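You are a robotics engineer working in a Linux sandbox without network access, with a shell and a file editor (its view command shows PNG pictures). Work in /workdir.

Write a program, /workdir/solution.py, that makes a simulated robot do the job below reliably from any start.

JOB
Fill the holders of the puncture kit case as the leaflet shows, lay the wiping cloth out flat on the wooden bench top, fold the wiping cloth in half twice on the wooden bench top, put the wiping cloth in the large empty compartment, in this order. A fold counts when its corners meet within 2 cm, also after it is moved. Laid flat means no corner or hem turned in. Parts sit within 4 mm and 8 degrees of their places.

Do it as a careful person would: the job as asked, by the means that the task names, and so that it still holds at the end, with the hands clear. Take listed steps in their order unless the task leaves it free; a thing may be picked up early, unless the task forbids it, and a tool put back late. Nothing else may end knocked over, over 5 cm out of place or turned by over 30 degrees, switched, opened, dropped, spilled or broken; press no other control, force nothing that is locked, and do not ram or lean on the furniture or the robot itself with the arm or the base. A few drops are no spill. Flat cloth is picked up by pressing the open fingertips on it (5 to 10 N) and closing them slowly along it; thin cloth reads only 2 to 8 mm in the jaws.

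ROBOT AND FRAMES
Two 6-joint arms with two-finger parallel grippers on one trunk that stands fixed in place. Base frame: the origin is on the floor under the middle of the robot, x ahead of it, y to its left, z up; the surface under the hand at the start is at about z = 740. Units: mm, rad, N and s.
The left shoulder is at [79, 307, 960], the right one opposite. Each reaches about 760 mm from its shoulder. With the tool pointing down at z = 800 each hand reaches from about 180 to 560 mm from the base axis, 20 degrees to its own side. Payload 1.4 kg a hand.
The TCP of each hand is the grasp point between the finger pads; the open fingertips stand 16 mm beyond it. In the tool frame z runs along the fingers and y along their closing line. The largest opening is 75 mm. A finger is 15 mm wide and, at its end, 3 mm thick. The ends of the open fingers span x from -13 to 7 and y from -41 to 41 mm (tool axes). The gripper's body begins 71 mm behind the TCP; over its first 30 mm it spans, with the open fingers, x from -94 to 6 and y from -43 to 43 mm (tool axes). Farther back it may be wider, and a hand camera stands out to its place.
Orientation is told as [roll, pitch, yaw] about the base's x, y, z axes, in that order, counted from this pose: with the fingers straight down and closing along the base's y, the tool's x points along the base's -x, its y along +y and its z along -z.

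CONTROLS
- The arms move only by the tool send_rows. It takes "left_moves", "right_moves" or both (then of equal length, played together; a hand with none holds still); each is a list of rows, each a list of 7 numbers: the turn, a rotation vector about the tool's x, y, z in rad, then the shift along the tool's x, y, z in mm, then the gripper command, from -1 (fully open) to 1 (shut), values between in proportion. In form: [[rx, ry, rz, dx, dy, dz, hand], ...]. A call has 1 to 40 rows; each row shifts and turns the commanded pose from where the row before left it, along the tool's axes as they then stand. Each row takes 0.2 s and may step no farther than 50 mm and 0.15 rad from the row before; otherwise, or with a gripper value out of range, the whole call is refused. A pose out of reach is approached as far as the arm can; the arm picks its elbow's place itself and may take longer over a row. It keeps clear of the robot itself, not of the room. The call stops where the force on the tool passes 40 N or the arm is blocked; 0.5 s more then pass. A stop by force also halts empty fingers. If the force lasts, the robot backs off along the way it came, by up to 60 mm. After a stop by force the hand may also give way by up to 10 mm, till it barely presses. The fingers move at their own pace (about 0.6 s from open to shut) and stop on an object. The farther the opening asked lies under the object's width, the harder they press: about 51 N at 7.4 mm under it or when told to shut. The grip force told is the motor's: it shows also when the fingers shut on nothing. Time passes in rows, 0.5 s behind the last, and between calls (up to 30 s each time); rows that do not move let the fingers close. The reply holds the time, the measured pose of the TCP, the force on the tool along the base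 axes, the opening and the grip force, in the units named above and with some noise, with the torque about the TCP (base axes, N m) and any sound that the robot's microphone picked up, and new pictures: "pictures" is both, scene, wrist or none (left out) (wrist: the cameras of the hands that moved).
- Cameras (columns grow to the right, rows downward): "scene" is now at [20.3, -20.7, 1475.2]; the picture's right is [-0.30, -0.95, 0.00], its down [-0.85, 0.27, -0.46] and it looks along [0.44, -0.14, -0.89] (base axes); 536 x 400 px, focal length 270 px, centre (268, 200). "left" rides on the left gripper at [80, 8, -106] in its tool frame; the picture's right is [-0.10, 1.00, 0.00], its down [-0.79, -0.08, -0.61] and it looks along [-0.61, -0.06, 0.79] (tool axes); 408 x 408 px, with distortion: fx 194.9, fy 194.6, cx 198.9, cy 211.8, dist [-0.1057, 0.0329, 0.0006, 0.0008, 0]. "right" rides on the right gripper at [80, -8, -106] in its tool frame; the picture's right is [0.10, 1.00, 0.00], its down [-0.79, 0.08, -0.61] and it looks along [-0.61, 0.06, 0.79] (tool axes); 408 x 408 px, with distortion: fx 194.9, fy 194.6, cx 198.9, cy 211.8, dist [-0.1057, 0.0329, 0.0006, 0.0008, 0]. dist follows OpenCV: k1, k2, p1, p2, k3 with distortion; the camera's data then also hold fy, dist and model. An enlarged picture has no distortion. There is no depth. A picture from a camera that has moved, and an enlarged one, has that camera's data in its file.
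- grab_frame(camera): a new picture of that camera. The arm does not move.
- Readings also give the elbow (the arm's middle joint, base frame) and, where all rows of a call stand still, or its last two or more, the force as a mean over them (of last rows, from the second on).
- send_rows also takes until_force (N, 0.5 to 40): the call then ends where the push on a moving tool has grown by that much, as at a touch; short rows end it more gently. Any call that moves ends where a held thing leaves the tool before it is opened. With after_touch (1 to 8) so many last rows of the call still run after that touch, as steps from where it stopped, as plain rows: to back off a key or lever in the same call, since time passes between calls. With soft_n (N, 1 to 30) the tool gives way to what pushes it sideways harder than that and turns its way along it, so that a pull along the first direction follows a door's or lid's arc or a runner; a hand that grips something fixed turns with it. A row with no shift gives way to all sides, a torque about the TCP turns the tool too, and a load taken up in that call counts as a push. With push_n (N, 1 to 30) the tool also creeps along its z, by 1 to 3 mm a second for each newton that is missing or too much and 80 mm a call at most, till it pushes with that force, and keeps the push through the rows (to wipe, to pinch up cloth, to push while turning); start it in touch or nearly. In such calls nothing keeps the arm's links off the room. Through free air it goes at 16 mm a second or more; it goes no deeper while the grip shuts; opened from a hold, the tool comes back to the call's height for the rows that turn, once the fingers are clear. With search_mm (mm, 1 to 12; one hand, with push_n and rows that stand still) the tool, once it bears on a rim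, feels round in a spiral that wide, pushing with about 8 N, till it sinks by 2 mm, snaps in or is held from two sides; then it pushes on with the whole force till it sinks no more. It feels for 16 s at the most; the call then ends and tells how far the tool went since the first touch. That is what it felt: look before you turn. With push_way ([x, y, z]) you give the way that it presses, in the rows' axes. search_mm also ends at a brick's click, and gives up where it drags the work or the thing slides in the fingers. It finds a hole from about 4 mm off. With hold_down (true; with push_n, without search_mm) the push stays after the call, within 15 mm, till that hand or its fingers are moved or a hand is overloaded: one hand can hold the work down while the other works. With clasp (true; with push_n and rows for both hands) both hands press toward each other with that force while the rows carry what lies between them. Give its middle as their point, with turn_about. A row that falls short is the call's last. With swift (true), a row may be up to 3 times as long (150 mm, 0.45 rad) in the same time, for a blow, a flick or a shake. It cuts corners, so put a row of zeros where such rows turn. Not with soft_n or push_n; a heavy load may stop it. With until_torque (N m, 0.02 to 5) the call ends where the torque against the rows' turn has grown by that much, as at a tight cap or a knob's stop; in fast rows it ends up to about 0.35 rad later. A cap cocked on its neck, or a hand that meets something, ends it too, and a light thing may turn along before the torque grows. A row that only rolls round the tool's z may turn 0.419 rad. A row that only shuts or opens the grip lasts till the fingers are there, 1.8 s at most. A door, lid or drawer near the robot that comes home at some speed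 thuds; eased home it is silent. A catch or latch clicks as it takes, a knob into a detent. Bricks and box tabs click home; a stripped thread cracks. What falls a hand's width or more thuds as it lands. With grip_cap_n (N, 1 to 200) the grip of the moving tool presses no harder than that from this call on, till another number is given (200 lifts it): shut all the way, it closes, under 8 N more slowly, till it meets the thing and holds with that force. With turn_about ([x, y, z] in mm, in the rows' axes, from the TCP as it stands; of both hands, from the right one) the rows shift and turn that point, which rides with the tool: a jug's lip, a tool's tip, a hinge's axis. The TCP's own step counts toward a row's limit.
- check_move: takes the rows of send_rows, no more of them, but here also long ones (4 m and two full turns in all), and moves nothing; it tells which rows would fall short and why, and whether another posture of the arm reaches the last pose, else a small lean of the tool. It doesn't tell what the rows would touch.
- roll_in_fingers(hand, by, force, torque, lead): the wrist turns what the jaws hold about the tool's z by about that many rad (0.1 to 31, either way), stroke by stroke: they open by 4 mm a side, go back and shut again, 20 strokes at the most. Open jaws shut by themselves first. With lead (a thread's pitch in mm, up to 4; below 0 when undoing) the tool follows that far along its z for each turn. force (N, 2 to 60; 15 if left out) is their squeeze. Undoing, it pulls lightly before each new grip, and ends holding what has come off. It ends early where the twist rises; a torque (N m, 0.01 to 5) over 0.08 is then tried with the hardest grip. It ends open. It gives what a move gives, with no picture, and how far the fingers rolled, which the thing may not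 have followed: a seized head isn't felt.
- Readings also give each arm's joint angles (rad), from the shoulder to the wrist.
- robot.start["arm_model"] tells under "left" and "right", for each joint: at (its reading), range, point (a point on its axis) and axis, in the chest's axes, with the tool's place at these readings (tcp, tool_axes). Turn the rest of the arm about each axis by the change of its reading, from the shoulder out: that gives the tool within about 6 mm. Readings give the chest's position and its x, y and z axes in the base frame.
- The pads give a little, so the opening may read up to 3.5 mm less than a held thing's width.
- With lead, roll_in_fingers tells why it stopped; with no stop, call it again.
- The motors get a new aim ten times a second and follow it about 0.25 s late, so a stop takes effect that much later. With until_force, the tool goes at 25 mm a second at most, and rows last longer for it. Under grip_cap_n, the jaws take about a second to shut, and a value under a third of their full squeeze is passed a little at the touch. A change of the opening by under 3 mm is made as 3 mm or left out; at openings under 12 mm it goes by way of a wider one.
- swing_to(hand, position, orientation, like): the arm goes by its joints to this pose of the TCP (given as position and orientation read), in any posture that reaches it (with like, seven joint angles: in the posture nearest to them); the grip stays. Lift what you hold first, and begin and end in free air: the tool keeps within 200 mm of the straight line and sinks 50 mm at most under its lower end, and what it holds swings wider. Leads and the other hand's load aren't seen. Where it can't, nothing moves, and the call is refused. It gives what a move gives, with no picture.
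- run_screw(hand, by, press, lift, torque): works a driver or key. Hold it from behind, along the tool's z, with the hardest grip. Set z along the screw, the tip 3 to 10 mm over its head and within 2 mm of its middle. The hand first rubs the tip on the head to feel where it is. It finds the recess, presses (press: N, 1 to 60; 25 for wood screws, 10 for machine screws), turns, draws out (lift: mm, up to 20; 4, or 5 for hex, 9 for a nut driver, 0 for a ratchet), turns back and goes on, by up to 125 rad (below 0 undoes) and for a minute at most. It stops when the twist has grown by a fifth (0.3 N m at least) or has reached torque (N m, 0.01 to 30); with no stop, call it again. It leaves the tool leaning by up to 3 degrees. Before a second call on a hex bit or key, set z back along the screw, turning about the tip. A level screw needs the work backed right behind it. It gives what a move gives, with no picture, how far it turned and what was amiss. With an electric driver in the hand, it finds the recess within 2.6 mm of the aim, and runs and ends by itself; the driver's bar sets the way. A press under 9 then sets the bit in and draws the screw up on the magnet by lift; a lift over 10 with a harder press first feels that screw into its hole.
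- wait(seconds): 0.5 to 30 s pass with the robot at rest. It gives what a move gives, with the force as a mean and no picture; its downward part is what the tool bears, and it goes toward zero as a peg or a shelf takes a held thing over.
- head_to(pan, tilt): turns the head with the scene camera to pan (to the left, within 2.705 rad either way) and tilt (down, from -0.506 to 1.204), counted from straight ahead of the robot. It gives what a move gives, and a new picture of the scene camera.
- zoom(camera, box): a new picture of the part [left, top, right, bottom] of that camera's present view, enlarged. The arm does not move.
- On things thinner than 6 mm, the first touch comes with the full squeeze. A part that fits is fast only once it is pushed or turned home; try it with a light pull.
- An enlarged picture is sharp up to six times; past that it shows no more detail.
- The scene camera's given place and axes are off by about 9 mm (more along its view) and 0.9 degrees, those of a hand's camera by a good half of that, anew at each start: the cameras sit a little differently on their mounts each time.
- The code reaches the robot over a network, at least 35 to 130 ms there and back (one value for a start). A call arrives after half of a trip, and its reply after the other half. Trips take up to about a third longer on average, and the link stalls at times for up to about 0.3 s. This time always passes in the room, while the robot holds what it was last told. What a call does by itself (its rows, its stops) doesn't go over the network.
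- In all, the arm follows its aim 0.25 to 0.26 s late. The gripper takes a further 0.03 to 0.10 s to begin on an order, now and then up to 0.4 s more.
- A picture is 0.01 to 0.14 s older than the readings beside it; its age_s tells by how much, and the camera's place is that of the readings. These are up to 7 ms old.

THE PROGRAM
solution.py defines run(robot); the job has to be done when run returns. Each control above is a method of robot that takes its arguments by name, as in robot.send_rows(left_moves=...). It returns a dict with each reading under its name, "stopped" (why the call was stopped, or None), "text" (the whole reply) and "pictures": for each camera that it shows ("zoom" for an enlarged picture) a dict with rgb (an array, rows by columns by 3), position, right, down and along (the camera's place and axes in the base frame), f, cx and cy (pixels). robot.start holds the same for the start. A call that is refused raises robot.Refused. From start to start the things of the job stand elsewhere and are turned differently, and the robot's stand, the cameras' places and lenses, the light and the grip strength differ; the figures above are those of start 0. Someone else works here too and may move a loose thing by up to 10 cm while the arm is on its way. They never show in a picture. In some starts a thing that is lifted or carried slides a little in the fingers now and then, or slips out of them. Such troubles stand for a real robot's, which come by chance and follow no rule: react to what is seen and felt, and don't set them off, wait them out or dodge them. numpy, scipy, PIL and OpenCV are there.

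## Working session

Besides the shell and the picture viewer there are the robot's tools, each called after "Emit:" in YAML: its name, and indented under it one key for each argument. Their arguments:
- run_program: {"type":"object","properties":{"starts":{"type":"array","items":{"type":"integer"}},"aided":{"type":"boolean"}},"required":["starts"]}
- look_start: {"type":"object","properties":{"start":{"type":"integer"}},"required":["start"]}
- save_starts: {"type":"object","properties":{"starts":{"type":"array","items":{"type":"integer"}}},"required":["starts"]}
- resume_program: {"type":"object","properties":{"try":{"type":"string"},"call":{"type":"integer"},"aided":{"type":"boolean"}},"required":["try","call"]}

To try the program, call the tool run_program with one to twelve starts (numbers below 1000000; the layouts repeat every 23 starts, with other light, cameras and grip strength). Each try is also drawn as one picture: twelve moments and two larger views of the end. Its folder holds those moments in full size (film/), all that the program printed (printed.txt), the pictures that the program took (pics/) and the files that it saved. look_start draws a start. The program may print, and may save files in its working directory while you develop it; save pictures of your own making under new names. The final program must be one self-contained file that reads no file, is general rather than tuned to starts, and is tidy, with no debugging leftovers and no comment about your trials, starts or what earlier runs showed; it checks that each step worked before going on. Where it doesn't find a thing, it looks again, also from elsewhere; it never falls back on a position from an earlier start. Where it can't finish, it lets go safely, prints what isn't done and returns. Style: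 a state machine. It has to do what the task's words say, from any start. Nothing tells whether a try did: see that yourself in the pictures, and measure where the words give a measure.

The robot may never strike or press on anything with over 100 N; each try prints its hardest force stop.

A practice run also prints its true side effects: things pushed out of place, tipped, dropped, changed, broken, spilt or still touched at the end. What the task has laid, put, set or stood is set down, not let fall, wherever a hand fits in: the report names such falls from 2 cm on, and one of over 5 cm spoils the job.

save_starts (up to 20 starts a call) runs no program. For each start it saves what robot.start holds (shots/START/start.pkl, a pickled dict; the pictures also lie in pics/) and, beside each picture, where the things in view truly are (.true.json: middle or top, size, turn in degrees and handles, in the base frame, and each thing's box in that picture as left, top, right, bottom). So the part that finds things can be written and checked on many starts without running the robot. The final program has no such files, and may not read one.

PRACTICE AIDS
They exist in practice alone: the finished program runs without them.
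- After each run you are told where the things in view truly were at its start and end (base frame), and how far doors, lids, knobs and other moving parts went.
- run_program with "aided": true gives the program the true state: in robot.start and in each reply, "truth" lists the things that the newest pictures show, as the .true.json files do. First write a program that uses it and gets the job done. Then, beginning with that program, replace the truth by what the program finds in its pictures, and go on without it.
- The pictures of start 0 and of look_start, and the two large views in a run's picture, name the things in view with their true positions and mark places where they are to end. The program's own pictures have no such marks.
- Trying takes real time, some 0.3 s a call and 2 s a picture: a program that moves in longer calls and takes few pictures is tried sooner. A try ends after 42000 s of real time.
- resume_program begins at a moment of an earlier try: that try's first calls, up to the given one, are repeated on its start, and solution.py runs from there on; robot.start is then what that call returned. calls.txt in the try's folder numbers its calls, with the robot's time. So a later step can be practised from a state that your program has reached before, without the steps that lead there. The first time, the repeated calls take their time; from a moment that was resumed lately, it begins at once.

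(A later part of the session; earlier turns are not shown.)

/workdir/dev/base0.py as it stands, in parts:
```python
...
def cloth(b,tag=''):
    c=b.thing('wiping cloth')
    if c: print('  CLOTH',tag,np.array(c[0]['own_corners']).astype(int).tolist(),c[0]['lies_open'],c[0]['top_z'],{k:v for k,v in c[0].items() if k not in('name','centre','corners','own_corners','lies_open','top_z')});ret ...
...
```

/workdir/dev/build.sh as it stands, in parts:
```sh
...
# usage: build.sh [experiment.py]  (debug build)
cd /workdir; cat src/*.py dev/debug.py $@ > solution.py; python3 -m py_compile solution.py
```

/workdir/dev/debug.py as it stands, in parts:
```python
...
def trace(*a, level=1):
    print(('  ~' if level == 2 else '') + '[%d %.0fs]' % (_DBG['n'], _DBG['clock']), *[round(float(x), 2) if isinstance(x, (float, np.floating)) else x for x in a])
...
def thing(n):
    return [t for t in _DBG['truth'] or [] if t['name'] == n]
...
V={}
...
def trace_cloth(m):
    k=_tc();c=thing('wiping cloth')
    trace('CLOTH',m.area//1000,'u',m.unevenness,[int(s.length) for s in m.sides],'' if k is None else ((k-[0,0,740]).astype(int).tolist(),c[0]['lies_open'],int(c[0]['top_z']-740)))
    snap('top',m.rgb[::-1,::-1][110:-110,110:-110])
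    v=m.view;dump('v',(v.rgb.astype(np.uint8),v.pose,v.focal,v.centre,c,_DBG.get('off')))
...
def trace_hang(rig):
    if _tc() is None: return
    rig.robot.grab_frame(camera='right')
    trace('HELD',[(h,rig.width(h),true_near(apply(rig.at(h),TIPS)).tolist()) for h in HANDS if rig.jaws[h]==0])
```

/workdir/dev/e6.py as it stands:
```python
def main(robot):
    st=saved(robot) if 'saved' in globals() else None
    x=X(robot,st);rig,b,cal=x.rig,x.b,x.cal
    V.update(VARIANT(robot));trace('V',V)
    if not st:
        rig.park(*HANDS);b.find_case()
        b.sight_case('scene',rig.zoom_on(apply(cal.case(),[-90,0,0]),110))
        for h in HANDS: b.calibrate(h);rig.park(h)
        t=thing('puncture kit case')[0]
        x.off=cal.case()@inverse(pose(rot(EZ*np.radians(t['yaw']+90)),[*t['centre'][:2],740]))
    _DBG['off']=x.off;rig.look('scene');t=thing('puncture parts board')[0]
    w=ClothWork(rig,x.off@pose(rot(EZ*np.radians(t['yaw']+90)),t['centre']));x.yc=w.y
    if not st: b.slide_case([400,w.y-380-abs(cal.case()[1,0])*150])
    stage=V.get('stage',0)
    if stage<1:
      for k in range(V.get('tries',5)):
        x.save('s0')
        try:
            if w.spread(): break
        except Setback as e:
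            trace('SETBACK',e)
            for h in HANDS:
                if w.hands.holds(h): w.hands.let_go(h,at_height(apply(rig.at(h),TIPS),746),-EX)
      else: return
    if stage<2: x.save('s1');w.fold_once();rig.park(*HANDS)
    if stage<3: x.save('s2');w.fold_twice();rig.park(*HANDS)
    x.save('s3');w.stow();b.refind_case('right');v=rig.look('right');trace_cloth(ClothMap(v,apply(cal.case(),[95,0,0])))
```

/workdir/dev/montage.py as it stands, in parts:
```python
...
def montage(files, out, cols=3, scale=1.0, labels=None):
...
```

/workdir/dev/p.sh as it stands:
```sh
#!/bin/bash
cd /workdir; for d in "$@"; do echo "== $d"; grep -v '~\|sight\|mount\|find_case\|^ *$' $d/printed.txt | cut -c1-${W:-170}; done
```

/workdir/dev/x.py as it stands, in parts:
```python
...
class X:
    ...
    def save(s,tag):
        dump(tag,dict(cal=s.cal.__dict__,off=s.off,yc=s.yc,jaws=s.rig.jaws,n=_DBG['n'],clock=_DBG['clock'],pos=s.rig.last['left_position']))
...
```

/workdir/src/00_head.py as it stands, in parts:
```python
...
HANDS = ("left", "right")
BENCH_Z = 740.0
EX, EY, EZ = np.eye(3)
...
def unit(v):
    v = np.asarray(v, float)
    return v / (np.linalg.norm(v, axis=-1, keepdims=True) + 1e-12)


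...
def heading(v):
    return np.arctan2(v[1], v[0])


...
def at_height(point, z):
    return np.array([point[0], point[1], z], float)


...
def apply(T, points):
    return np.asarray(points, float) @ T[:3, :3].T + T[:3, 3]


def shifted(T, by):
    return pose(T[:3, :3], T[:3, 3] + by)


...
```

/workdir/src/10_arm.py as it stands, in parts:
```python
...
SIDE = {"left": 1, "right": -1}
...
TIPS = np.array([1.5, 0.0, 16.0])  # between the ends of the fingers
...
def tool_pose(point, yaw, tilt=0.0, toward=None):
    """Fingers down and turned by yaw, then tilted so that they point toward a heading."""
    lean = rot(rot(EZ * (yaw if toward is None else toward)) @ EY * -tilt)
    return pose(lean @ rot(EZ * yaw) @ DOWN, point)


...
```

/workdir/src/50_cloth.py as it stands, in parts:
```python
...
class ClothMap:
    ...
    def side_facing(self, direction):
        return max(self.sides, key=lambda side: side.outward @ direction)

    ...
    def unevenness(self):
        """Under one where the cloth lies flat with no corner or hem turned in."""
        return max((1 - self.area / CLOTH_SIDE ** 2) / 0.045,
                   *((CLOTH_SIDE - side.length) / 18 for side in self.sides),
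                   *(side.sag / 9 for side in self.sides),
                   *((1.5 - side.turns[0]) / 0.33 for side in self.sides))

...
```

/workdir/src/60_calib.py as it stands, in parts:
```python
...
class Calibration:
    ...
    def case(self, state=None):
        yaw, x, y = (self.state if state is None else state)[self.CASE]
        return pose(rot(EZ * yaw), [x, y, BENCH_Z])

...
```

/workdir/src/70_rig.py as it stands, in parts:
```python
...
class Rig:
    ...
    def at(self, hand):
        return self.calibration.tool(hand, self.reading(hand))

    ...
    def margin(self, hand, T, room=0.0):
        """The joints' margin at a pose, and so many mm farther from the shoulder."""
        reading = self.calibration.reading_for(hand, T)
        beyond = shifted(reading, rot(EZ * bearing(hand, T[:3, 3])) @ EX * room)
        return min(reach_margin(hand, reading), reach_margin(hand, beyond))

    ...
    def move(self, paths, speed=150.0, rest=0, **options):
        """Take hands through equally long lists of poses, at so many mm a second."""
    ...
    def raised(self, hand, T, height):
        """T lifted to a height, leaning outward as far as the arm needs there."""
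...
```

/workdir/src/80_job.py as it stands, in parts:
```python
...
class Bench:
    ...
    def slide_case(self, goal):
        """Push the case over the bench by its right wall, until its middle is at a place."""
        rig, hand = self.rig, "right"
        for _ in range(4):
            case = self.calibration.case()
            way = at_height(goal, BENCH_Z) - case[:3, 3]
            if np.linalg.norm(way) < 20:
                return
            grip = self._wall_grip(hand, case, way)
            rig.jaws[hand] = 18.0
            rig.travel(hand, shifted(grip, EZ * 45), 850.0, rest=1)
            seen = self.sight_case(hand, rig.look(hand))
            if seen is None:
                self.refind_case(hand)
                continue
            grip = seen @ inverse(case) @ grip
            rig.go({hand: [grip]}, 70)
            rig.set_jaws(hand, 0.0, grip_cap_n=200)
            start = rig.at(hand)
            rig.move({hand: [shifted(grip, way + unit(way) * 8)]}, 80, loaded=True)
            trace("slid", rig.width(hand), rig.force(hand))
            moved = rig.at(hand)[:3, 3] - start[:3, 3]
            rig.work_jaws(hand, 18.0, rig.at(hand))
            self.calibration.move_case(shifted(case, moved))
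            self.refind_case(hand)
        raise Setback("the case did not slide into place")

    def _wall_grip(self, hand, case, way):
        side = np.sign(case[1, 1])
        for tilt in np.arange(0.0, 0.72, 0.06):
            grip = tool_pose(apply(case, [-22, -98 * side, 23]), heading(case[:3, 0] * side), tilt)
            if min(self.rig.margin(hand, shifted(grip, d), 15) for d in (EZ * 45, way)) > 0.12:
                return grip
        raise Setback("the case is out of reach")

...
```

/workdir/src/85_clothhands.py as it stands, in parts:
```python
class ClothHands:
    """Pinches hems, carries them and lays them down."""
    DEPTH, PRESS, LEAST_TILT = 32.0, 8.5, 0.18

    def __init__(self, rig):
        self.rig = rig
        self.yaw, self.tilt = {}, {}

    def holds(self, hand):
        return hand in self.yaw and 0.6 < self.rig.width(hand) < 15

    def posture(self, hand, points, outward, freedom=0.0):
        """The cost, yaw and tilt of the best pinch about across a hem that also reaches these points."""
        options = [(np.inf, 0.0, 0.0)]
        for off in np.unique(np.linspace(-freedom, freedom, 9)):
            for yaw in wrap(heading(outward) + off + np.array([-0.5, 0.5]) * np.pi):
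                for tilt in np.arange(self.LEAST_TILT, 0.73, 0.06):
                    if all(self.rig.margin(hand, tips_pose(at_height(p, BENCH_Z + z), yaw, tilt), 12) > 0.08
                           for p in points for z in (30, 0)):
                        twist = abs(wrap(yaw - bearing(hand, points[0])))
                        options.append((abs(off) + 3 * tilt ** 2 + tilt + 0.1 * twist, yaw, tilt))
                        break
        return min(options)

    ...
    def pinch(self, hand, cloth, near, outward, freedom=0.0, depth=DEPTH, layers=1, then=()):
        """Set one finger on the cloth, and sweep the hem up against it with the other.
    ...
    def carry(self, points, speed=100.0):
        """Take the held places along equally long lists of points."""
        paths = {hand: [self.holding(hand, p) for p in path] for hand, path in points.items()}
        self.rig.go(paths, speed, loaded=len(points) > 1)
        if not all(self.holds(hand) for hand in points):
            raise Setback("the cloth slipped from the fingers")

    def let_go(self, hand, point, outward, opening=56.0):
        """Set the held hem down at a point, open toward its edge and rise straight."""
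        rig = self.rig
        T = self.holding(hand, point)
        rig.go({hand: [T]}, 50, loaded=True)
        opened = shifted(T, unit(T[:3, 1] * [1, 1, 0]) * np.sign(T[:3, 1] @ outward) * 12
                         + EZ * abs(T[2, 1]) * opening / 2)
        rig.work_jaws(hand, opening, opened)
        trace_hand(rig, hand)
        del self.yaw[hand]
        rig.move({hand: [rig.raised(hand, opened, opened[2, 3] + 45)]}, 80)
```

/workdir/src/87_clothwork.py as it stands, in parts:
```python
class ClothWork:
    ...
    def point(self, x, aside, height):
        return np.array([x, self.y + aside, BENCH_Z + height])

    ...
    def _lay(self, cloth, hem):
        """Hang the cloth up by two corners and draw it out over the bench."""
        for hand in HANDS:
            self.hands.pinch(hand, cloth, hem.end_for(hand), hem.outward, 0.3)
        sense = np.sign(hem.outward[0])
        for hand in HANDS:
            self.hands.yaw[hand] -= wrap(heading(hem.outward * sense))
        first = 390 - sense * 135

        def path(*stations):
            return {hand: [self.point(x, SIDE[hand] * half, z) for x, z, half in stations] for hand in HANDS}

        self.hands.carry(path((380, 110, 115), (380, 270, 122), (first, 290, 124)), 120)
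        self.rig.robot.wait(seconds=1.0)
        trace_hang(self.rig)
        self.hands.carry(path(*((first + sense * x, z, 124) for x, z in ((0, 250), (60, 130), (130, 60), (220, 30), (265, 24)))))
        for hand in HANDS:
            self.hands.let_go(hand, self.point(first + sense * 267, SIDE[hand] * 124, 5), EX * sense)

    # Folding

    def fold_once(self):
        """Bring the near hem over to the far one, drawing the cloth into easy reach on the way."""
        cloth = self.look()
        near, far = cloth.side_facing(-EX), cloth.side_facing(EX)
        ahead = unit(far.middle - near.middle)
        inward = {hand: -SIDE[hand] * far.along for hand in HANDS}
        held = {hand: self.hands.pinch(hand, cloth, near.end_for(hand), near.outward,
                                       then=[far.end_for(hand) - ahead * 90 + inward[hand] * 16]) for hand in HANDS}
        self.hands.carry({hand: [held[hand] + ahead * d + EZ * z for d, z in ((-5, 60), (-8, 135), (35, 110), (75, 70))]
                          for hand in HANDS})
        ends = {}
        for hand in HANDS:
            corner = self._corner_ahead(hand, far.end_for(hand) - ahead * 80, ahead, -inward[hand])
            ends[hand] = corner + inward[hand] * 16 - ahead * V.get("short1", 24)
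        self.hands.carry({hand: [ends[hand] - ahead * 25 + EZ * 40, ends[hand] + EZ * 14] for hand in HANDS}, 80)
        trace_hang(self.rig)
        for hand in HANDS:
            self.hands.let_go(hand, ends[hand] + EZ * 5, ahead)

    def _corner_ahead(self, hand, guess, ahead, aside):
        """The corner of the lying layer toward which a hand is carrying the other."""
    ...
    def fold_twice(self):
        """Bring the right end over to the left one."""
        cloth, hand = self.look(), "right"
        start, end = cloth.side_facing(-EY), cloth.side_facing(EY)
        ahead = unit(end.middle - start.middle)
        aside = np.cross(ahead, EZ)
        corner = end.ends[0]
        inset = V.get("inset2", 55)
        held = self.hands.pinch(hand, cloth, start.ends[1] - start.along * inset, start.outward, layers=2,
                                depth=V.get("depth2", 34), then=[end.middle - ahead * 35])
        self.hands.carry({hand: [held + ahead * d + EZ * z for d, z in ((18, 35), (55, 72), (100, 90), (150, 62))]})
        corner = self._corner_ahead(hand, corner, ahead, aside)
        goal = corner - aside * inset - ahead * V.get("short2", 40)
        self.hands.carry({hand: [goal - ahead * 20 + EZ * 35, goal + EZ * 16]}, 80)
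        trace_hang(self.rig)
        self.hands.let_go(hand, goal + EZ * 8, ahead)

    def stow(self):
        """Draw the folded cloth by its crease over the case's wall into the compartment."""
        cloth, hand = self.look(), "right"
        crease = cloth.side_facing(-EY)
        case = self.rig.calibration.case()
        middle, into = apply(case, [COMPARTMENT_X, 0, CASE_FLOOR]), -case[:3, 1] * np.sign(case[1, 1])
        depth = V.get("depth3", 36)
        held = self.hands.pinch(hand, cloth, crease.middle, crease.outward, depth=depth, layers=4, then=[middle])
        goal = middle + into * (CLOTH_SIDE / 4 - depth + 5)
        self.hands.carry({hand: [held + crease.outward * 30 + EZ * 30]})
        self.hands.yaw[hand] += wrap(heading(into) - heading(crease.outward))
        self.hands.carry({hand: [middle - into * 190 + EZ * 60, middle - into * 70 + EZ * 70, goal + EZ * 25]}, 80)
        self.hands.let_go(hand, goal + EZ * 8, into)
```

```bash
cd /workdir; dev/p.sh runs/024*
```

```text
== runs/024_start0
[3 0s] V {'pics': 1}
CRASH Setback('the case is out of reach') [('run', 1437), ('main', 1454), ('slide_case', 1064), ('_wall_grip', 1089)]
== runs/024_start13
[3 0s] V {'pics': 1}
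[45 60s] slid 2.7 [0.4 2.9 1.7]
[52 67s] CLOTH 26 u 14.59 [194, 185, 233, 67] ([[736, 261, 7], [774, 207, 1], [623, 143, 1], [617, 335, 1]], 0.32, 54)
[52 67s] hems []
[54 72s] shift_in [-6.  3.  0.] 0.35 93
[56 77s] pinch left -0.27 0.42 2.3 [-8.45 -6.89 -7.9 ] [-0.7 -2.2  7.3]
[66 95s] CLOTH 62 u 5.01 [272, 262, 246, 185] ([[612, 56, 1], [611, -109, 1], [381, -237, 1], [339, 23, 1]], 0.82, 33)
[66 95s] hems [(1.4, -1.0)]
[68 99s] shift_in [-1.  2.  0.] 0.76 156
[70 103s] pinch left -1.4 0.18 2.7 [-12.92   2.45  -2.83] [-3.1  1.3  7.3]
[73 109s] shift_in [-8.  4.  0.] 0.86 78
[75 112s] pinch right 1.74 0.18 2.7 [-13.78  -2.72  -3.29] [-2.6  0.3  8.8]
[79 120s] HELD [('left', 2.7, [0, 4, 1]), ('right', 2.7, [-2, -7, 0])]
[93 143s] CLOTH 74 u 1.14 [267, 268, 261, 266] ([[511, 12, 2], [508, -257, 2], [246, -265, 1], [242, 6, 1]], 0.98, 13)
[93 143s] hems [(0.4, 1.0), (0.7, -1.0)]
[95 148s] shift_in [5. 4. 0.] 0.45 119
[97 152s] pinch left -1.57 0.18 2.7 [ 3.26 -1.37 -4.34] [ 3.2 -1.9  6.9]
[101 158s] shift_in [3. 0. 0.] 0.94 110
[103 162s] pinch right 1.57 0.18 2.7 [ 1.39 -0.18 -4.27] [-1.1 -1.2  8.3]
[107 170s] HELD [('left', 2.7, [0, 12, 0]), ('right', 2.7, [0, -3, 0])]
[121 194s] CLOTH 69 u 1.91 [250, 272, 243, 271] ([[549, 3, 3], [544, -267, 1], [320, -276, 1], [309, -1, 1]], 0.93, 15)
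[121 194s] hems [(0.4, 1.0), (0.2, -1.0)]
[123 198s] shift_in [-1.  1.  0.] 1.14 112
[125 202s] pinch left -1.53 0.18 3.4 [-11.93   3.51  -1.77] [-2.4  0.   8.1]
[129 208s] shift_in [-6.  9.  0.] 1.6 101
[131 212s] pinch right 1.62 0.18 3.0 [-12.57  -0.8   -2.88] [-4.2  0.6 10.9]
[135 219s] HELD [('left', 3.0, [-1, 11, 4]), ('right', 2.7, [-2, -14, -1])]
[149 243s] CLOTH 66 u 2.7 [272, 229, 272, 239] ([[495, 0, 1], [477, -275, 1], [257, -265, 4], [266, 4, 1]], 0.89, 17)
[149 243s] hems [(0.4, 1.0), (0.4, -1.0)]
[151 247s] shift_in [-6.  0.  0.] 1.34 96
[153 251s] pinch left -1.59 0.18 3.0 [-9.81  3.72 -1.04] [-2.   1.3  8.7]
[156 256s] shift_in [-14.   4.   0.] 1.39 81
[158 259s] pinch right 1.55 0.18 8.0 [-11.32  -2.33  -1.04] [-0.2  3.   7.3]
[162 267s] HELD [('left', 2.7, [0, 8, 0]), ('right', 8.4, [-5, -3, 10])]
== runs/024_start2
[3 0s] V {'pics': 1}
[45 61s] slid 2.8 [-5.2  6.1  1.4]
[52 68s] CLOTH 21 u 15.89 [109, 205, 48, 219] ([[584, 324, 4], [632, 273, 1], [500, 245, 1], [468, 388, -1]], 0.27, 57)
[52 68s] hems []
[54 72s] shift_in [-3.  0.  0.] 2.18 108
[56 76s] pinch left -1.11 0.18 2.5 [-14.23  -5.43  -4.11] [-3.  -1.9  7.7]
[66 94s] CLOTH 41 u 11.25 [257, 223, 240, 73] ([[521, 11, 1], [530, -38, 30], [430, -262, 1], [281, -91, 1]], 0.54, 39)
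[66 94s] hems [(2.9, -0.8), (1.9, 0.9)]
[68 99s] shift_in [ -3. -18.   0.] 2.11 117
[70 104s] pinch left -1.78 0.72 4.2 [-2.57  0.7  -6.15] [ 3.  -0.7  7.3]
[73 109s] shift_in [ 3. -2.  0.] 2.01 118
[75 113s] pinch right 1.06 0.18 2.5 [ 5.75 -3.17 -2.97] [ 2.6 -0.7  6.9]
[79 121s] HELD [('left', 4.0, [-5, 9, 19]), ('right', 2.5, [10, -1, -6])]
[93 145s] CLOTH 53 u 6.53 [231, 253, 268, 160] ([[395, 80, 1], [510, 38, 20], [549, -210, 10], [308, -136, 1]], 0.68, 29)
[93 145s] hems [(1.1, 1.0)]
[95 150s] shift_in [-7.  6.  0.] 2.48 97
[97 154s] pinch left -1.59 0.24 4.3 [ 3.46  1.2  -5.99] [ 3.8 -0.7  7.8]
[100 160s] shift_in [-21.   3.   0.] 2.35 69
[102 164s] pinch right 1.56 0.18 2.8 [ 5.27 -1.61 -3.57] [ 2.6 -0.5  7.8]
[106 172s] HELD [('left', 4.3, [-1, -4, 5]), ('right', 2.6, [-15, -12, -18])]
[120 196s] CLOTH 54 u 7.36 [274, 229, 271, 143] ([[420, 94, 3], [514, 32, 4], [494, -235, 3], [319, -163, 1]], 0.7, 30)
[120 196s] hems [(1.4, 1.0), (0.4, -0.9)]
[122 200s] shift_in [0. 3. 0.] 0.85 100
[124 204s] pinch left -1.94 0.18 2.5 [-11.5    3.94  -4.14] [-4.6  0.4  7.6]
[127 209s] shift_in [0. 2. 0.] 0.69 101
[129 213s] pinch right 1.21 0.18 2.4 [-14.03  -0.69  -1.82] [-1.9  1.1  7.1]
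[133 220s] HELD [('left', 2.4, [1, 6, 0]), ('right', 2.3, [0, -3, 2])]
[147 244s] CLOTH 74 u 1.06 [265, 259, 271, 263] ([[244, 45, 1], [509, 41, 1], [500, -231, 3], [239, -225, 1]], 0.98, 11)
[150 246s] CLOTH 74 u 1.07 [265, 260, 271, 263] ([[244, 45, 1], [509, 41, 1], [500, -231, 3], [239, -225, 1]], 0.98, 11)
[152 250s] shift_in [-2.  0.  0.] 1.32 98
[154 254s] pinch left -1.58 0.18 3.2 [-11.42   3.36  -1.08] [-2.8  0.6  8.2]
[157 259s] shift_in [-5.  2.  0.] 1.28 91
[159 263s] pinch right 1.56 0.18 2.4 [-13.84  -2.73  -1.24] [-2.6  0.3  9.5]
[162 267s] corner left [12.94  4.71  0.  ] [ 3 -4 -1]
[163 267s] corner right [10.59 -2.17  0.  ] [0 2 1]
[165 270s] HELD [('left', 2.8, [1, 9, 1]), ('right', 2.3, [-2, -8, 1])]
[178 288s] CLOTH 38 u 11.08 [275, 130, 268, 134] ([[438, 40, 23], [448, 42, 1], [434, -228, 4], [422, -224, 21]], 0.51, 23)
[180 291s] shift_in [-12.  -1.   0.] 1.85 120
[182 296s] pinch right -0.03 0.18 3.9 [-6.53 -9.32 -2.32] [-2.5 -3.4  6.5]
[185 300s] corner right [0.28 6.31 0.  ] [-6 -5 -1]
[187 302s] HELD [('right', 3.9, [44, 32, 0])]
[195 311s] CLOTH 21 u 15.83 [118, 146, 120, 177] ([[440, 45, 11], [443, 44, 1], [475, 27, 21], [470, 37, 1]], 0.29, 23)
[197 315s] shift_in [0. 0. 0.] 0.29 80
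[199 320s] pinch right -0.07 0.18 3.5 [ -4.42 -14.43  -1.34] [-1.5 -2.6  9.4]
[209 336s] CLOTH 18 u 16.84 [122, 147, 148, 137] ([[559, -395, 16], [562, -395, 5], [590, -434, 5], [584, -408, 5]], 0.29, 28)
== runs/024_start7
[3 0s] V {'pics': 1}
[45 58s] slid 2.8 [-4.8  5.8  1.6]
[52 64s] CLOTH 24 u 14.93 [164, 205, 77, 187] ([[654, 248, 3], [672, 190, 1], [504, 202, 3], [598, 368, 2]], 0.33, 42)
[52 64s] hems []
[54 68s] shift_in [-4.  3.  0.] 0.51 94
[56 72s] pinch left -0.79 0.18 1.8 [-11.73  -5.19  -5.05] [-2.1 -0.8  9.2]
[66 89s] CLOTH 51 u 7.7 [263, 266, 198, 137] ([[598, 11, 1], [579, -52, 1], [391, -238, 3], [331, 25, 2]], 0.67, 37)
[66 89s] hems [(1.2, -1.0)]
[69 94s] shift_in [-2.  1.  0.] 0.18 111
[71 98s] pinch left -1.35 0.18 2.5 [-11.78  -1.82  -1.36] [-3.8 -0.4  9.8]
[74 104s] shift_in [-3.  2.  0.] 0.86 82
[76 108s] pinch right 1.79 0.18 2.4 [-12.85  -3.84  -0.23] [-2.9 -1.3  8.8]
[80 114s] HELD [('left', 2.5, [0, 11, 0]), ('right', 2.4, [-3, -7, 8])]
[94 137s] CLOTH 69 u 3.0 [267, 221, 273, 268] ([[510, 34, 3], [444, -225, 4], [245, -238, 8], [240, 31, 2]], 0.91, 19)
[94 137s] hems [(0.7, 1.0), (0.5, -1.0)]
[97 142s] shift_in [-1.  0.  0.] 1.63 138
[99 146s] pinch left -1.54 0.18 2.6 [-11.38   1.74   0.1 ] [-1.8  1.  12.6]
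[102 151s] shift_in [-8. -5.  0.] 1.6 103
[104 154s] pinch right 1.6 0.18 2.5 [-11.11  -2.76   0.63] [-2.9  1.8 12.4]
[108 162s] HELD [('left', 2.5, [0, 7, 0]), ('right', 2.4, [-3, -9, 7])]
[122 184s] CLOTH 71 u 2.15 [270, 237, 272, 262] ([[510, 30, 3], [453, -230, 2], [238, -237, 5], [245, 34, 1]], 0.94, 17)
[122 184s] hems [(0.4, 1.0), (0.6, -1.0)]
[124 189s] shift_in [-2.  1.  0.] 2.1 114
[126 193s] pinch left -1.58 0.18 2.8 [-11.86   4.68   0.3 ] [-2.3 -0.5  7.3]
[129 197s] shift_in [-14.   2.   0.] 1.75 84
[131 201s] pinch right 1.56 0.18 2.5 [-11.15  -2.87   0.59] [-2.9  0.1 10.3]
[135 208s] HELD [('left', 2.5, [0, 0, 2]), ('right', 2.5, [0, -4, 1])]
[149 231s] CLOTH 71 u 1.99 [258, 266, 240, 275] ([[508, 43, 3], [465, -223, 1], [242, -229, 4], [248, 37, 1]], 0.95, 17)
[149 231s] hems [(0.5, 1.0), (0.8, -1.0)]
[152 237s] shift_in [1. 5. 0.] 0.41 93
[154 241s] pinch left -1.65 0.18 2.2 [ 1.74 -4.14 -3.1 ] [ 5.4 -3.7  7.4]
[157 246s] shift_in [-1.  7.  0.] 1.67 92
[159 250s] pinch right 1.49 0.18 2.5 [ 7.72 -1.93 -0.96] [ 3.3 -0.2  9. ]
[163 257s] HELD [('left', 2.2, [-4, 3, 13]), ('right', 2.5, [7, 0, -16])]
```

```bash
cd /workdir && cat > dev/tops.py <<'E'
import sys,glob,cv2,os
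sys.path.insert(0,'/workdir/dev');from montage import montage
# tops.py pattern size cols dirs...
pat,size,cols=sys.argv[1],int(sys.argv[2]),int(sys.argv[3]);fs=[]
if os.path.exists('/workdir/tmp/m.png'): os.remove('/workdir/tmp/m.png')
for d in sys.argv[4:]: fs+=sorted(sum([glob.glob(f'{d}/{p}.jpg') for p in pat.split(',')],[]))
def fit(i): k=size/max(i.shape[:2]);return cv2.resize(i,None,fx=k,fy=k,interpolation=cv2.INTER_AREA if k<1 else cv2.INTER_CUBIC)
montage([fit(cv2.imread(f)) for f in fs],'/workdir/tmp/m.png',cols,1,[f.split('start')[1][:-4] for f in fs])
E
python3 dev/tops.py '*top' 220 7 runs/024_start{13,7,2}
```

```text
(no output)
```

View /workdir/tmp/m.png

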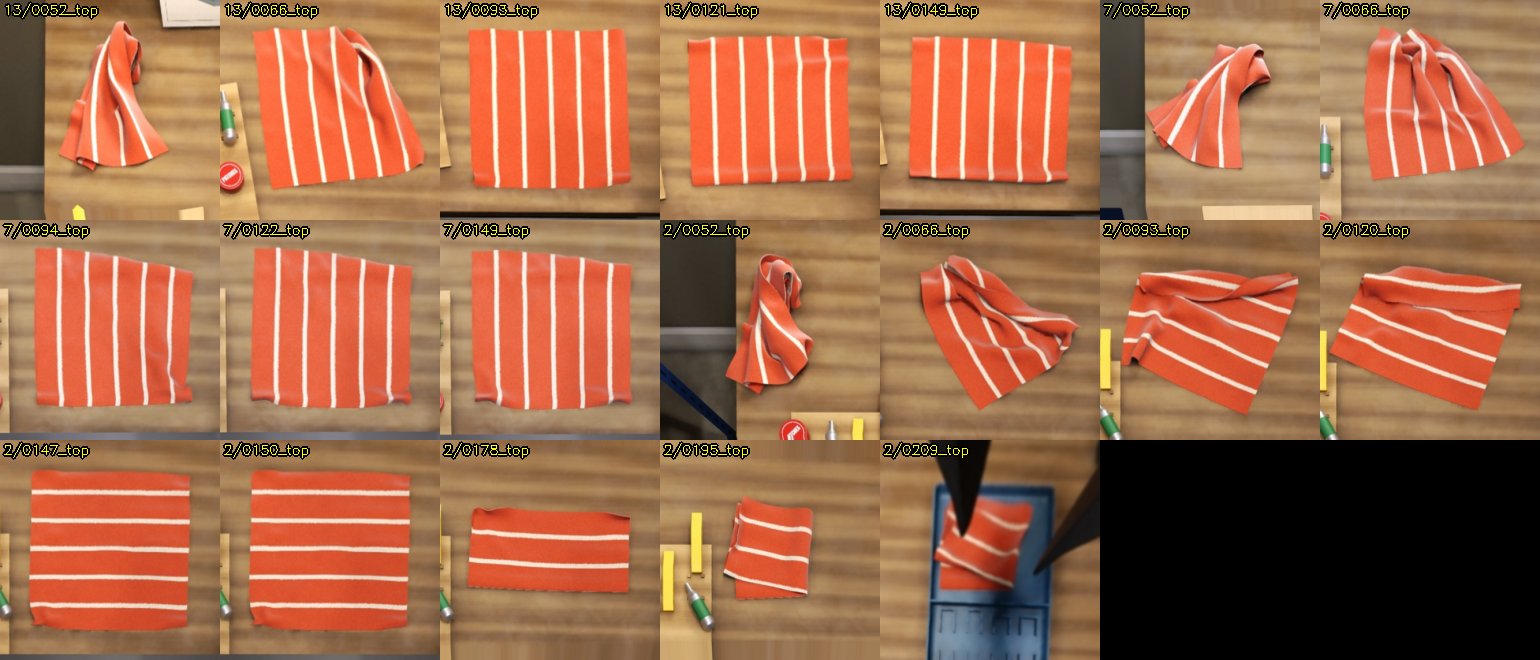

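```bash
cd /workdir && python3 - <<'E'
def sub(p,*pairs):
    s=open(p).read()
    for a,b in pairs:
        assert a in s,a
        s=s.replace(a,b)
    open(p,'w').write(s)
open('dev/sub.py','w').write('''def sub(p,*pairs):
    s=open(p).read()
    for a,b in pairs:
        assert a in s,a
        s=s.replace(a,b)
    open(p,'w').write(s)
def between(p,a,b,new):
    s=open(p).read();i=s.index(a);j=s.index(b,i) if b else len(s)
    open(p,'w').write(s[:i]+new+s[j:])
''')
exec(open('dev/sub.py').read())
sub('src/80_job.py',('''        side = np.sign(case[1, 1])
        for tilt in np.arange(0.0, 0.72, 0.06):
            grip = tool_pose(apply(case, [-22, -98 * side, 23]), heading(case[:3, 0] * side), tilt)
            if min(self.rig.margin(hand, shifted(grip, d), 15) for d in (EZ * 45, way)) > 0.12:
                return grip
''','''        yaw = heading(case[:3, 0] * np.sign(case[0, 0]))
        for tilt in np.arange(0.0, 0.72, 0.06):
            for side in (-1, 1):
                grip = tool_pose(apply(case, [-22, 98 * side, 23]), yaw, tilt)
                if min(self.rig.margin(hand, shifted(grip, d), 15) for d in (EZ * 45, way)) > 0.12:
                    return grip
'''),('by its right wall','by a side wall'))
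sub('src/50_cloth.py',('/ 0.33 for','/ 0.42 for'))
sub('src/85_clothhands.py',('DEPTH, PRESS, LEAST_TILT = 32.0, 8.5, 0.18','DEPTH, PRESS = 32.0, 8.5'),
('for tilt in np.arange(self.LEAST_TILT, 0.73, 0.06):','for tilt in np.arange(0.16 * max(-SIDE[hand] * np.sin(yaw), 0), 0.73, 0.06):'),
('opening=56.0):','opening=56.0, stroke=0.0):'),
('''        rig.move({hand: [rig.raised(hand, opened, opened[2, 3] + 45)]}, 80)''','''        end = shifted(opened, outward * stroke)
        rig.move({hand: [end, rig.raised(hand, end, end[2, 3] + 45)]}, 80)'''))
between('src/87_clothwork.py','        first = 390 - sense','    # Folding','''        first = 410 - sense * 160

        def path(*stations):
            return {hand: [self.point(x, SIDE[hand] * half, z) for x, z, half in stations] for hand in HANDS}

        self.hands.carry(path((380, 110, 115), (380, 270, 122), (first, 275, 124)), 120)
        self.rig.robot.wait(seconds=1.0)
        trace_hang(self.rig)
        taut = ((10, 258), (65, 235), (155, 180), (215, 130), (280, 60), (308, 28))
        self.hands.carry(path(*((first + sense * x, z, 124) for x, z in taut)))
        for hand in HANDS:
            self.hands.let_go(hand, self.point(first + sense * 312, SIDE[hand] * 124, V.get("z0", 5)), EX * sense)

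''')
sub('src/87_clothwork.py',('self.hands.let_go(hand, ends[hand] + EZ * 5, ahead)','self.hands.let_go(hand, ends[hand] + EZ * V.get("z1", 5), ahead, stroke=V.get("stroke", 0))'),('"short1", 24','"short1", 26'))
between('src/87_clothwork.py','        ahead = unit(end.middle - start.middle)','    def stow','''        crease = cloth.side_facing(-EX)
        ahead, aside = -crease.along, -crease.outward
        self.hands.pinch(hand, cloth, start.ends[0] + start.along * V.get("inset2", 78), -ahead, layers=2,
                         depth=V.get("depth2", 34), then=[end.middle - ahead * 35])
        held = at_height(apply(self.rig.at(hand), TIPS), BENCH_Z)
        self.hands.carry({hand: [held + ahead * d + EZ * z for d, z in ((25, 35), (60, 72), (105, 90), (155, 62))]})
        corner = self._corner_ahead(hand, end.ends[0], ahead, aside)
        goal = held + ahead * ((corner - held) @ ahead - V.get("short2", 34))
        self.hands.carry({hand: [goal - ahead * 20 + EZ * 38, goal + EZ * 22]}, 80)
        trace_hang(self.rig)
        self.hands.let_go(hand, goal + EZ * (V.get("z1", 5) + 5), ahead, stroke=V.get("stroke", 0))

''')
sub('src/87_clothwork.py',('ends[hand] + EZ * 14]','ends[hand] + EZ * 18]'))
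sub('dev/debug.py',("""    trace('CLOTH',m.area//1000,'u',m.unevenness,[int(s.length) for s in m.sides],'' if k is None else ((k-[0,0,740]).astype(int).tolist(),c[0]['lies_open'],int(c[0]['top_z']-740)))""",
"""    trace('CLOTH',m.area//1000,'u',round(m.unevenness,1),'' if k is None else '%.2f top %d '%(c[0]['lies_open'],c[0]['top_z']-740)+('|'.join('%d %d %d'%tuple(p) for p in k-[0,0,740]) if m.area>66000 or V.get('fold') else ''))"""))
sub('dev/e6.py',("    if stage<2: x.save('s1')","    V['fold']=1\n    if stage<2: x.save('s1')"))
E
cat > dev/c.sh <<'E'
#!/bin/bash
cd /workdir; for d in "$@"; do echo "== $d"; grep "${G:-CLOTH\|SETBACK\|CRASH\|NOTE\|] V}" $d/printed.txt | sed 's/^\[\([0-9]*\) [0-9]*s\]/\1/; s/CLOTH //' | uniq -f1 | cut -c1-${W:-150}; done
E
chmod +x dev/c.sh
cat > tmp/v.py <<'E'
def VARIANT(r):
    t=thing('wiping cloth')[0]['centre'];n={620:0,610:1,566:3,573:4,622:7,710:13,601:11,653:14}.get(int(t[0]))
    return dict(tries=4,**(dict(z0=18,z1=15) if n in(0,3,7,11) else dict(z0=5,z1=6,stroke=45)))
E
dev/build.sh dev/x.py tmp/v.py dev/e6.py
```

```text
(no output)
```

Emit:
run_program:
  starts: [0,1,3,4,7,11,13,14]
  aided: true

```text
start 0: the program ran to its end; ended at 238 s after 150 calls; force stops 0; side effects: none; picture: runs/025_start0/film.png
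truly, at the start (base frame, mm): puncture kit case middle [422.0, -237.0, 751.0], turned -80.0 degrees; tyre lever middle [430.0, 115.0, 754.0], turned -154.0 degrees; tyre lever middle [375.0, 1.0, 755.0], turned -99.0 degrees; gas cartridge middle [381.0, 44.0, 760.0], turned -99.0 degrees; gas cartridge middle [368.0, -45.0, 760.0], turned -99.0 degrees; patch tin middle [240.0, -18.0, 760.0], turned -99.0 degrees; spoke key middle [251.0, 51.0, 757.0], turned -99.0 degrees; glue bottle middle [305.0, 110.0, 775.0], turned -87.0 degrees; wiping cloth middle [620.0, 58.0, 755.0], its own corners [[685.0, 81.0, 741.0], [686.0, 8.0, 741.0], [523.0, 1.0, 743.0], [595.0, 186.0, 741.0]], 31% lying open; large empty compartment top [516.0, -221.0, 744.0], turned -80.0 degrees; torch middle [439.0, 594.0, 970.0], turned 1.0 degrees; puncture parts board middle [319.0, 31.0, 746.0], turned -99.0 degrees
truly, at the end (base frame, mm): puncture kit case middle [419.0, -655.0, 751.0], turned -79.0 degrees; tyre lever middle [430.0, 115.0, 754.0], turned -154.0 degrees; tyre lever middle [375.0, 1.0, 755.0], turned -99.0 degrees; gas cartridge middle [381.0, 44.0, 760.0], turned -99.0 degrees; gas cartridge middle [368.0, -45.0, 760.0], turned -99.0 degrees; patch tin middle [240.0, -18.0, 760.0], turned -99.0 degrees; spoke key middle [251.0, 51.0, 757.0], turned -99.0 degrees; glue bottle middle [305.0, 110.0, 775.0], turned -87.0 degrees; wiping cloth middle [497.0, -609.0, 754.0], its own corners [[536.0, -510.0, 770.0], [582.0, -667.0, 748.0], [529.0, -528.0, 782.0], [542.0, -526.0, 782.0]], 32% lying open; wooden bench top top [590.0, -400.0, 740.0], turned -90.0 degrees; large empty compartment top [513.0, -636.0, 744.0], turned -79.0 degrees; torch middle [439.0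, 594.0, 970.0], turned 1.0 degrees

start 1: the program ran to its end; ended at 236 s after 143 calls; force stops 0; side effects: none; picture: runs/025_start1/film.png
truly, at the start (base frame, mm): puncture kit case middle [389.0, -122.0, 751.0], turned 118.0 degrees; tyre lever middle [337.0, 268.0, 755.0], turned -74.0 degrees; tyre lever middle [330.0, 153.0, 755.0], turned -90.0 degrees; gas cartridge middle [330.0, 197.0, 760.0], turned -90.0 degrees; gas cartridge middle [330.0, 107.0, 760.0], turned -90.0 degrees; patch tin middle [200.0, 114.0, 760.0], turned -90.0 degrees; spoke key middle [200.0, 184.0, 757.0], turned -90.0 degrees; glue bottle middle [225.0, 242.0, 775.0], turned -52.0 degrees; wiping cloth middle [610.0, 237.0, 761.0], its own corners [[646.0, 266.0, 741.0], [678.0, 196.0, 741.0], [530.0, 184.0, 741.0], [574.0, 355.0, 741.0]], 32% lying open; wooden bench top top [540.0, -250.0, 740.0], turned -90.0 degrees; large empty compartment top [304.0, -167.0, 744.0], turned 118.0 degrees; puncture parts board middle [270.0, 175.0, 746.0], turned -90.0 degrees
truly, at the end (base frame, mm): puncture kit case middle [393.0, -543.0, 751.0], turned 126.0 degrees; tyre lever middle [337.0, 268.0, 755.0], turned -74.0 degrees; tyre lever middle [330.0, 153.0, 755.0], turned -90.0 degrees; gas cartridge middle [330.0, 197.0, 760.0], turned -90.0 degrees; gas cartridge middle [330.0, 107.0, 760.0], turned -90.0 degrees; patch tin middle [200.0, 114.0, 760.0], turned -90.0 degrees; spoke key middle [200.0, 184.0, 757.0], turned -90.0 degrees; glue bottle middle [225.0, 242.0, 775.0], turned -52.0 degrees; wiping cloth middle [348.0, -121.0, 743.0], its own corners [[494.0, 11.0, 743.0], [455.0, -247.0, 741.0], [234.0, -255.0, 745.0], [229.0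, 14.0, 743.0]], 89% lying open; wooden bench top top [540.0, -250.0, 740.0], turned -90.0 degrees; puncture parts board middle [270.0, 175.0, 746.0], turned -90.0 degrees

start 3: the program ran to its end; ended at 207 s after 119 calls; force stops 0; side effects: none; picture: runs/025_start3/film.png
truly, at the start (base frame, mm): puncture kit case middle [405.0, 43.0, 751.0], turned -99.0 degrees; tyre lever middle [410.0, 389.0, 755.0], turned -95.0 degrees; tyre lever middle [403.0, 299.0, 755.0], turned -95.0 degrees; gas cartridge middle [254.0, 332.0, 760.0], turned -10.0 degrees; gas cartridge middle [399.0, 253.0, 760.0], turned -95.0 degrees; patch tin middle [306.0, 260.0, 760.0], turned -108.0 degrees; spoke key middle [314.0, 348.0, 757.0], turned -84.0 degrees; glue bottle middle [325.0, 407.0, 775.0], turned 8.0 degrees; wiping cloth middle [566.0, 362.0, 757.0], its own corners [[594.0, 386.0, 741.0], [639.0, 339.0, 741.0], [472.0, 297.0, 741.0], [508.0, 484.0, 741.0]], 31% lying open; wooden bench top top [590.0, -100.0, 740.0], turned -90.0 degrees; large empty compartment top [500.0, 28.0, 744.0], turned -99.0 degrees; puncture parts board middle [345.0, 326.0, 746.0], turned -95.0 degrees
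truly, at the end (base frame, mm): puncture kit case middle [395.0, -395.0, 751.0], turned -98.0 degrees; tyre lever middle [408.0, 388.0, 755.0], turned -95.0 degrees; tyre lever middle [401.0, 299.0, 755.0], turned -95.0 degrees; gas cartridge middle [253.0, 332.0, 760.0], turned -10.0 degrees; gas cartridge middle [397.0, 252.0, 760.0], turned -95.0 degrees; patch tin middle [303.0, 260.0, 760.0], turned -108.0 degrees; spoke key middle [311.0, 348.0, 757.0], turned -84.0 degrees; glue bottle middle [323.0, 406.0, 775.0], turned 7.0 degrees; wiping cloth middle [401.0, 14.0, 749.0], its own corners [[569.0, 20.0, 743.0], [379.0, -162.0, 741.0], [391.0, 21.0, 743.0], [383.0, 72.0, 746.0]], 64% lying open; wooden bench top top [590.0, -100.0, 740.0], turned -90.0 degrees; puncture parts board middle [342.0, 325.0, 746.0], turned -95.0 degrees

start 4: the program ran to its end; ended at 198 s after 116 calls; force stops 1, the hardest at 45 N; side effects: none; picture: runs/025_start4/film.png
truly, at the start (base frame, mm): puncture kit case middle [402.0, 99.0, 751.0], turned -89.0 degrees; tyre lever middle [377.0, 389.0, 755.0], turned -91.0 degrees; tyre lever middle [375.0, 299.0, 755.0], turned -91.0 degrees; gas cartridge middle [295.0, 396.0, 760.0], turned 173.0 degrees; gas cartridge middle [374.0, 252.0, 760.0], turned -91.0 degrees; patch tin middle [244.0, 263.0, 760.0], turned -91.0 degrees; spoke key middle [245.0, 333.0, 757.0], turned -91.0 degrees; glue bottle middle [247.0, 392.0, 775.0], turned -91.0 degrees; wiping cloth middle [573.0, 433.0, 753.0], its own corners [[617.0, 457.0, 744.0], [635.0, 392.0, 741.0], [452.0, 383.0, 741.0], [500.0, 545.0, 722.0]], 32% lying open; wooden bench top top [590.0, -100.0, 740.0], turned -90.0 degrees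; large empty compartment top [498.0, 101.0, 744.0], turned -89.0 degrees; puncture parts board middle [315.0, 322.0, 746.0], turned -91.0 degrees
truly, at the end (base frame, mm): puncture kit case middle [399.0, -380.0, 751.0], turned -89.0 degrees; tyre lever middle [377.0, 389.0, 755.0], turned -91.0 degrees; tyre lever middle [375.0, 299.0, 755.0], turned -91.0 degrees; gas cartridge middle [295.0, 396.0, 760.0], turned 173.0 degrees; gas cartridge middle [374.0, 252.0, 760.0], turned -91.0 degrees; patch tin middle [244.0, 263.0, 760.0], turned -91.0 degrees; spoke key middle [245.0, 333.0, 757.0], turned -91.0 degrees; glue bottle middle [247.0, 392.0, 775.0], turned -91.0 degrees; wiping cloth middle [395.0, -38.0, 753.0], its own corners [[441.0, 85.0, 741.0], [450.0, -21.0, 748.0], [381.0, -87.0, 792.0], [357.0, 40.0, 741.0]], 29% lying open; wooden bench top top [590.0, -100.0, 740.0], turned -90.0 degrees; large empty compartment top [495.0, -378.0, 744.0], turned -89.0 degrees; puncture parts board middle [315.0, 322.0, 746.0], turned -91.0 degrees

start 7: the program ran to its end; ended at 237 s after 146 calls; force stops 0; side effects: none; picture: runs/025_start7/film.png
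truly, at the start (base frame, mm): puncture kit case middle [450.0, -86.0, 751.0], turned -94.0 degrees; tyre lever middle [369.0, 239.0, 755.0], turned -90.0 degrees; tyre lever middle [370.0, 149.0, 755.0], turned -90.0 degrees; gas cartridge middle [370.0, 193.0, 760.0], turned -90.0 degrees; gas cartridge middle [370.0, 103.0, 760.0], turned -90.0 degrees; patch tin middle [240.0, 110.0, 760.0], turned -90.0 degrees; spoke key middle [240.0, 180.0, 757.0], turned -90.0 degrees; glue bottle middle [265.0, 233.0, 775.0], turned 167.0 degrees; wiping cloth middle [622.0, 235.0, 752.0], its own corners [[654.0, 244.0, 743.0], [671.0, 186.0, 741.0], [503.0, 199.0, 743.0], [598.0, 364.0, 742.0]], 33% lying open; wooden bench top top [590.0, -250.0, 740.0], turned -90.0 degrees; large empty compartment top [546.0, -92.0, 744.0], turned -94.0 degrees; puncture parts board middle [310.0, 171.0, 746.0], turned -90.0 degrees
truly, at the end (base frame, mm): puncture kit case middle [399.0, -482.0, 751.0], turned -93.0 degrees; tyre lever middle [370.0, 149.0, 755.0], turned -90.0 degrees; gas cartridge middle [370.0, 103.0, 760.0], turned -90.0 degrees; patch tin middle [240.0, 110.0, 760.0], turned -90.0 degrees; spoke key middle [240.0, 180.0, 757.0], turned -90.0 degrees; glue bottle middle [265.0, 233.0, 775.0], turned 167.0 degrees; wiping cloth middle [327.0, -85.0, 743.0], its own corners [[426.0, 76.0, 744.0], [485.0, -179.0, 744.0], [233.0, -243.0, 754.0], [255.0, 13.0, 741.0]], 86% lying open; wooden bench top top [590.0, -250.0, 740.0], turned -90.0 degrees; large empty compartment top [494.0, -488.0, 744.0], turned -93.0 degrees; puncture parts board middle [310.0, 171.0, 746.0], turned -90.0 degrees

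start 11: the program ran to its end; ended at 210 s after 128 calls; force stops 0; side effects: none; picture: runs/025_start11/film.png
truly, at the start (base frame, mm): puncture kit case middle [453.0, -28.0, 751.0], turned -99.0 degrees; tyre lever middle [367.0, 325.0, 754.0], turned -34.0 degrees; tyre lever middle [385.0, 202.0, 755.0], turned -93.0 degrees; gas cartridge middle [387.0, 245.0, 760.0], turned -93.0 degrees; gas cartridge middle [383.0, 155.0, 760.0], turned -93.0 degrees; patch tin middle [268.0, 177.0, 760.0], turned 42.0 degrees; spoke key middle [289.0, 240.0, 757.0], turned 93.0 degrees; glue bottle middle [291.0, 293.0, 775.0], turned -9.0 degrees; wiping cloth middle [601.0, 311.0, 757.0], its own corners [[632.0, 347.0, 745.0], [666.0, 295.0, 741.0], [518.0, 282.0, 741.0], [532.0, 416.0, 741.0]], 28% lying open; wooden bench top top [590.0, -200.0, 740.0], turned -90.0 degrees; large empty compartment top [547.0, -44.0, 744.0], turned -99.0 degrees; puncture parts board middle [326.0, 226.0, 746.0], turned -93.0 degrees
truly, at the end (base frame, mm): puncture kit case middle [392.0, -436.0, 751.0], turned -99.0 degrees; tyre lever middle [385.0, 202.0, 755.0], turned -93.0 degrees; gas cartridge middle [383.0, 155.0, 760.0], turned -93.0 degrees; patch tin middle [268.0, 177.0, 760.0], turned 42.0 degrees; spoke key middle [289.0, 240.0, 757.0], turned 93.0 degrees; glue bottle middle [291.0, 293.0, 775.0], turned -9.0 degrees; wiping cloth middle [337.0, -50.0, 742.0], its own corners [[466.0, 95.0, 742.0], [467.0, -171.0, 741.0], [229.0, -186.0, 741.0], [226.0, 84.0, 741.0]], 94% lying open; wooden bench top top [590.0, -200.0, 740.0], turned -90.0 degrees; large empty compartment top [487.0, -451.0, 744.0], turned -99.0 degrees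; puncture parts board middle [326.0, 226.0, 746.0], turned -93.0 degrees

start 13: the program ran to its end; ended at 235 s after 136 calls; force stops 0; side effects: none; picture: runs/025_start13/film.png
truly, at the start (base frame, mm): puncture kit case middle [459.0, -105.0, 751.0], turned -79.0 degrees; tyre lever middle [478.0, 270.0, 755.0], turned 139.0 degrees; tyre lever middle [447.0, 151.0, 755.0], turned -80.0 degrees; gas cartridge middle [439.0, 194.0, 760.0], turned -80.0 degrees; gas cartridge middle [454.0, 105.0, 760.0], turned -80.0 degrees; patch tin middle [352.0, 98.0, 760.0], turned -52.0 degrees; spoke key middle [321.0, 170.0, 757.0], turned -160.0 degrees; glue bottle middle [317.0, 236.0, 775.0], turned -124.0 degrees; wiping cloth middle [710.0, 244.0, 755.0], its own corners [[736.0, 271.0, 747.0], [775.0, 217.0, 741.0], [625.0, 151.0, 741.0], [617.0, 343.0, 741.0]], 32% lying open; wooden bench top top [640.0, -250.0, 740.0], turned -90.0 degrees; large empty compartment top [553.0, -87.0, 744.0], turned -79.0 degrees; puncture parts board middle [384.0, 162.0, 746.0], turned -80.0 degrees
truly, at the end (base frame, mm): puncture kit case middle [415.0, -523.0, 751.0], turned -79.0 degrees; tyre lever middle [447.0, 151.0, 755.0], turned -80.0 degrees; gas cartridge middle [454.0, 105.0, 760.0], turned -80.0 degrees; patch tin middle [352.0, 98.0, 760.0], turned -52.0 degrees; spoke key middle [321.0, 170.0, 757.0], turned -160.0 degrees; glue bottle middle [317.0, 236.0, 775.0], turned -124.0 degrees; wiping cloth middle [370.0, -121.0, 742.0], its own corners [[494.0, 27.0, 742.0], [515.0, -244.0, 741.0], [258.0, -266.0, 741.0], [233.0, 2.0, 746.0]], 97% lying open; wooden bench top top [640.0, -250.0, 740.0], turned -90.0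 degrees; large empty compartment top [509.0, -504.0, 744.0], turned -79.0 degrees; puncture parts board middle [384.0, 162.0, 746.0], turned -80.0 degrees

start 14: the program ran to its end; ended at 248 s after 142 calls; force stops 0; side effects: none; picture: runs/025_start14/film.png
truly, at the start (base frame, mm): puncture kit case middle [474.0, -106.0, 751.0], turned -79.0 degrees; tyre lever middle [464.0, 243.0, 755.0], turned -94.0 degrees; tyre lever middle [458.0, 154.0, 755.0], turned -94.0 degrees; gas cartridge middle [427.0, 200.0, 760.0], turned 79.0 degrees; gas cartridge middle [455.0, 108.0, 760.0], turned -94.0 degrees; patch tin middle [362.0, 126.0, 760.0], turned 83.0 degrees; spoke key middle [330.0, 193.0, 757.0], turned -94.0 degrees; glue bottle middle [318.0, 270.0, 775.0], turned 12.0 degrees; wiping cloth middle [653.0, 198.0, 759.0], its own corners [[687.0, 237.0, 744.0], [715.0, 177.0, 741.0], [569.0, 144.0, 741.0], [565.0, 292.0, 741.0]], 27% lying open; wooden bench top top [640.0, -250.0, 740.0], turned -90.0 degrees; large empty compartment top [568.0, -87.0, 744.0], turned -79.0 degrees; puncture parts board middle [399.0, 179.0, 746.0], turned -94.0 degrees
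truly, at the end (base frame, mm): puncture kit case middle [420.0, -497.0, 751.0], turned -77.0 degrees; tyre lever middle [464.0, 243.0, 755.0], turned -94.0 degrees; tyre lever middle [458.0, 154.0, 755.0], turned -94.0 degrees; gas cartridge middle [427.0, 200.0, 760.0], turned 79.0 degrees; gas cartridge middle [455.0, 107.0, 760.0], turned -94.0 degrees; patch tin middle [362.0, 126.0, 760.0], turned 83.0 degrees; spoke key middle [330.0, 193.0, 757.0], turned -94.0 degrees; glue bottle middle [318.0, 270.0, 775.0], turned 12.0 degrees; wiping cloth middle [469.0, -107.0, 742.0], its own corners [[585.0, 39.0, 746.0], [595.0, -226.0, 744.0], [351.0, -258.0, 742.0], [330.0, 12.0, 757.0]], 98% lying open; wooden bench top top [640.0, -250.0, 740.0], turned -90.0 degrees; puncture parts board middle [399.0, 179.0, 746.0], turned -94.0 degrees; puncture kit leaflet middle [921.0, -161.0, 873.0], turned -94.0 degrees
```

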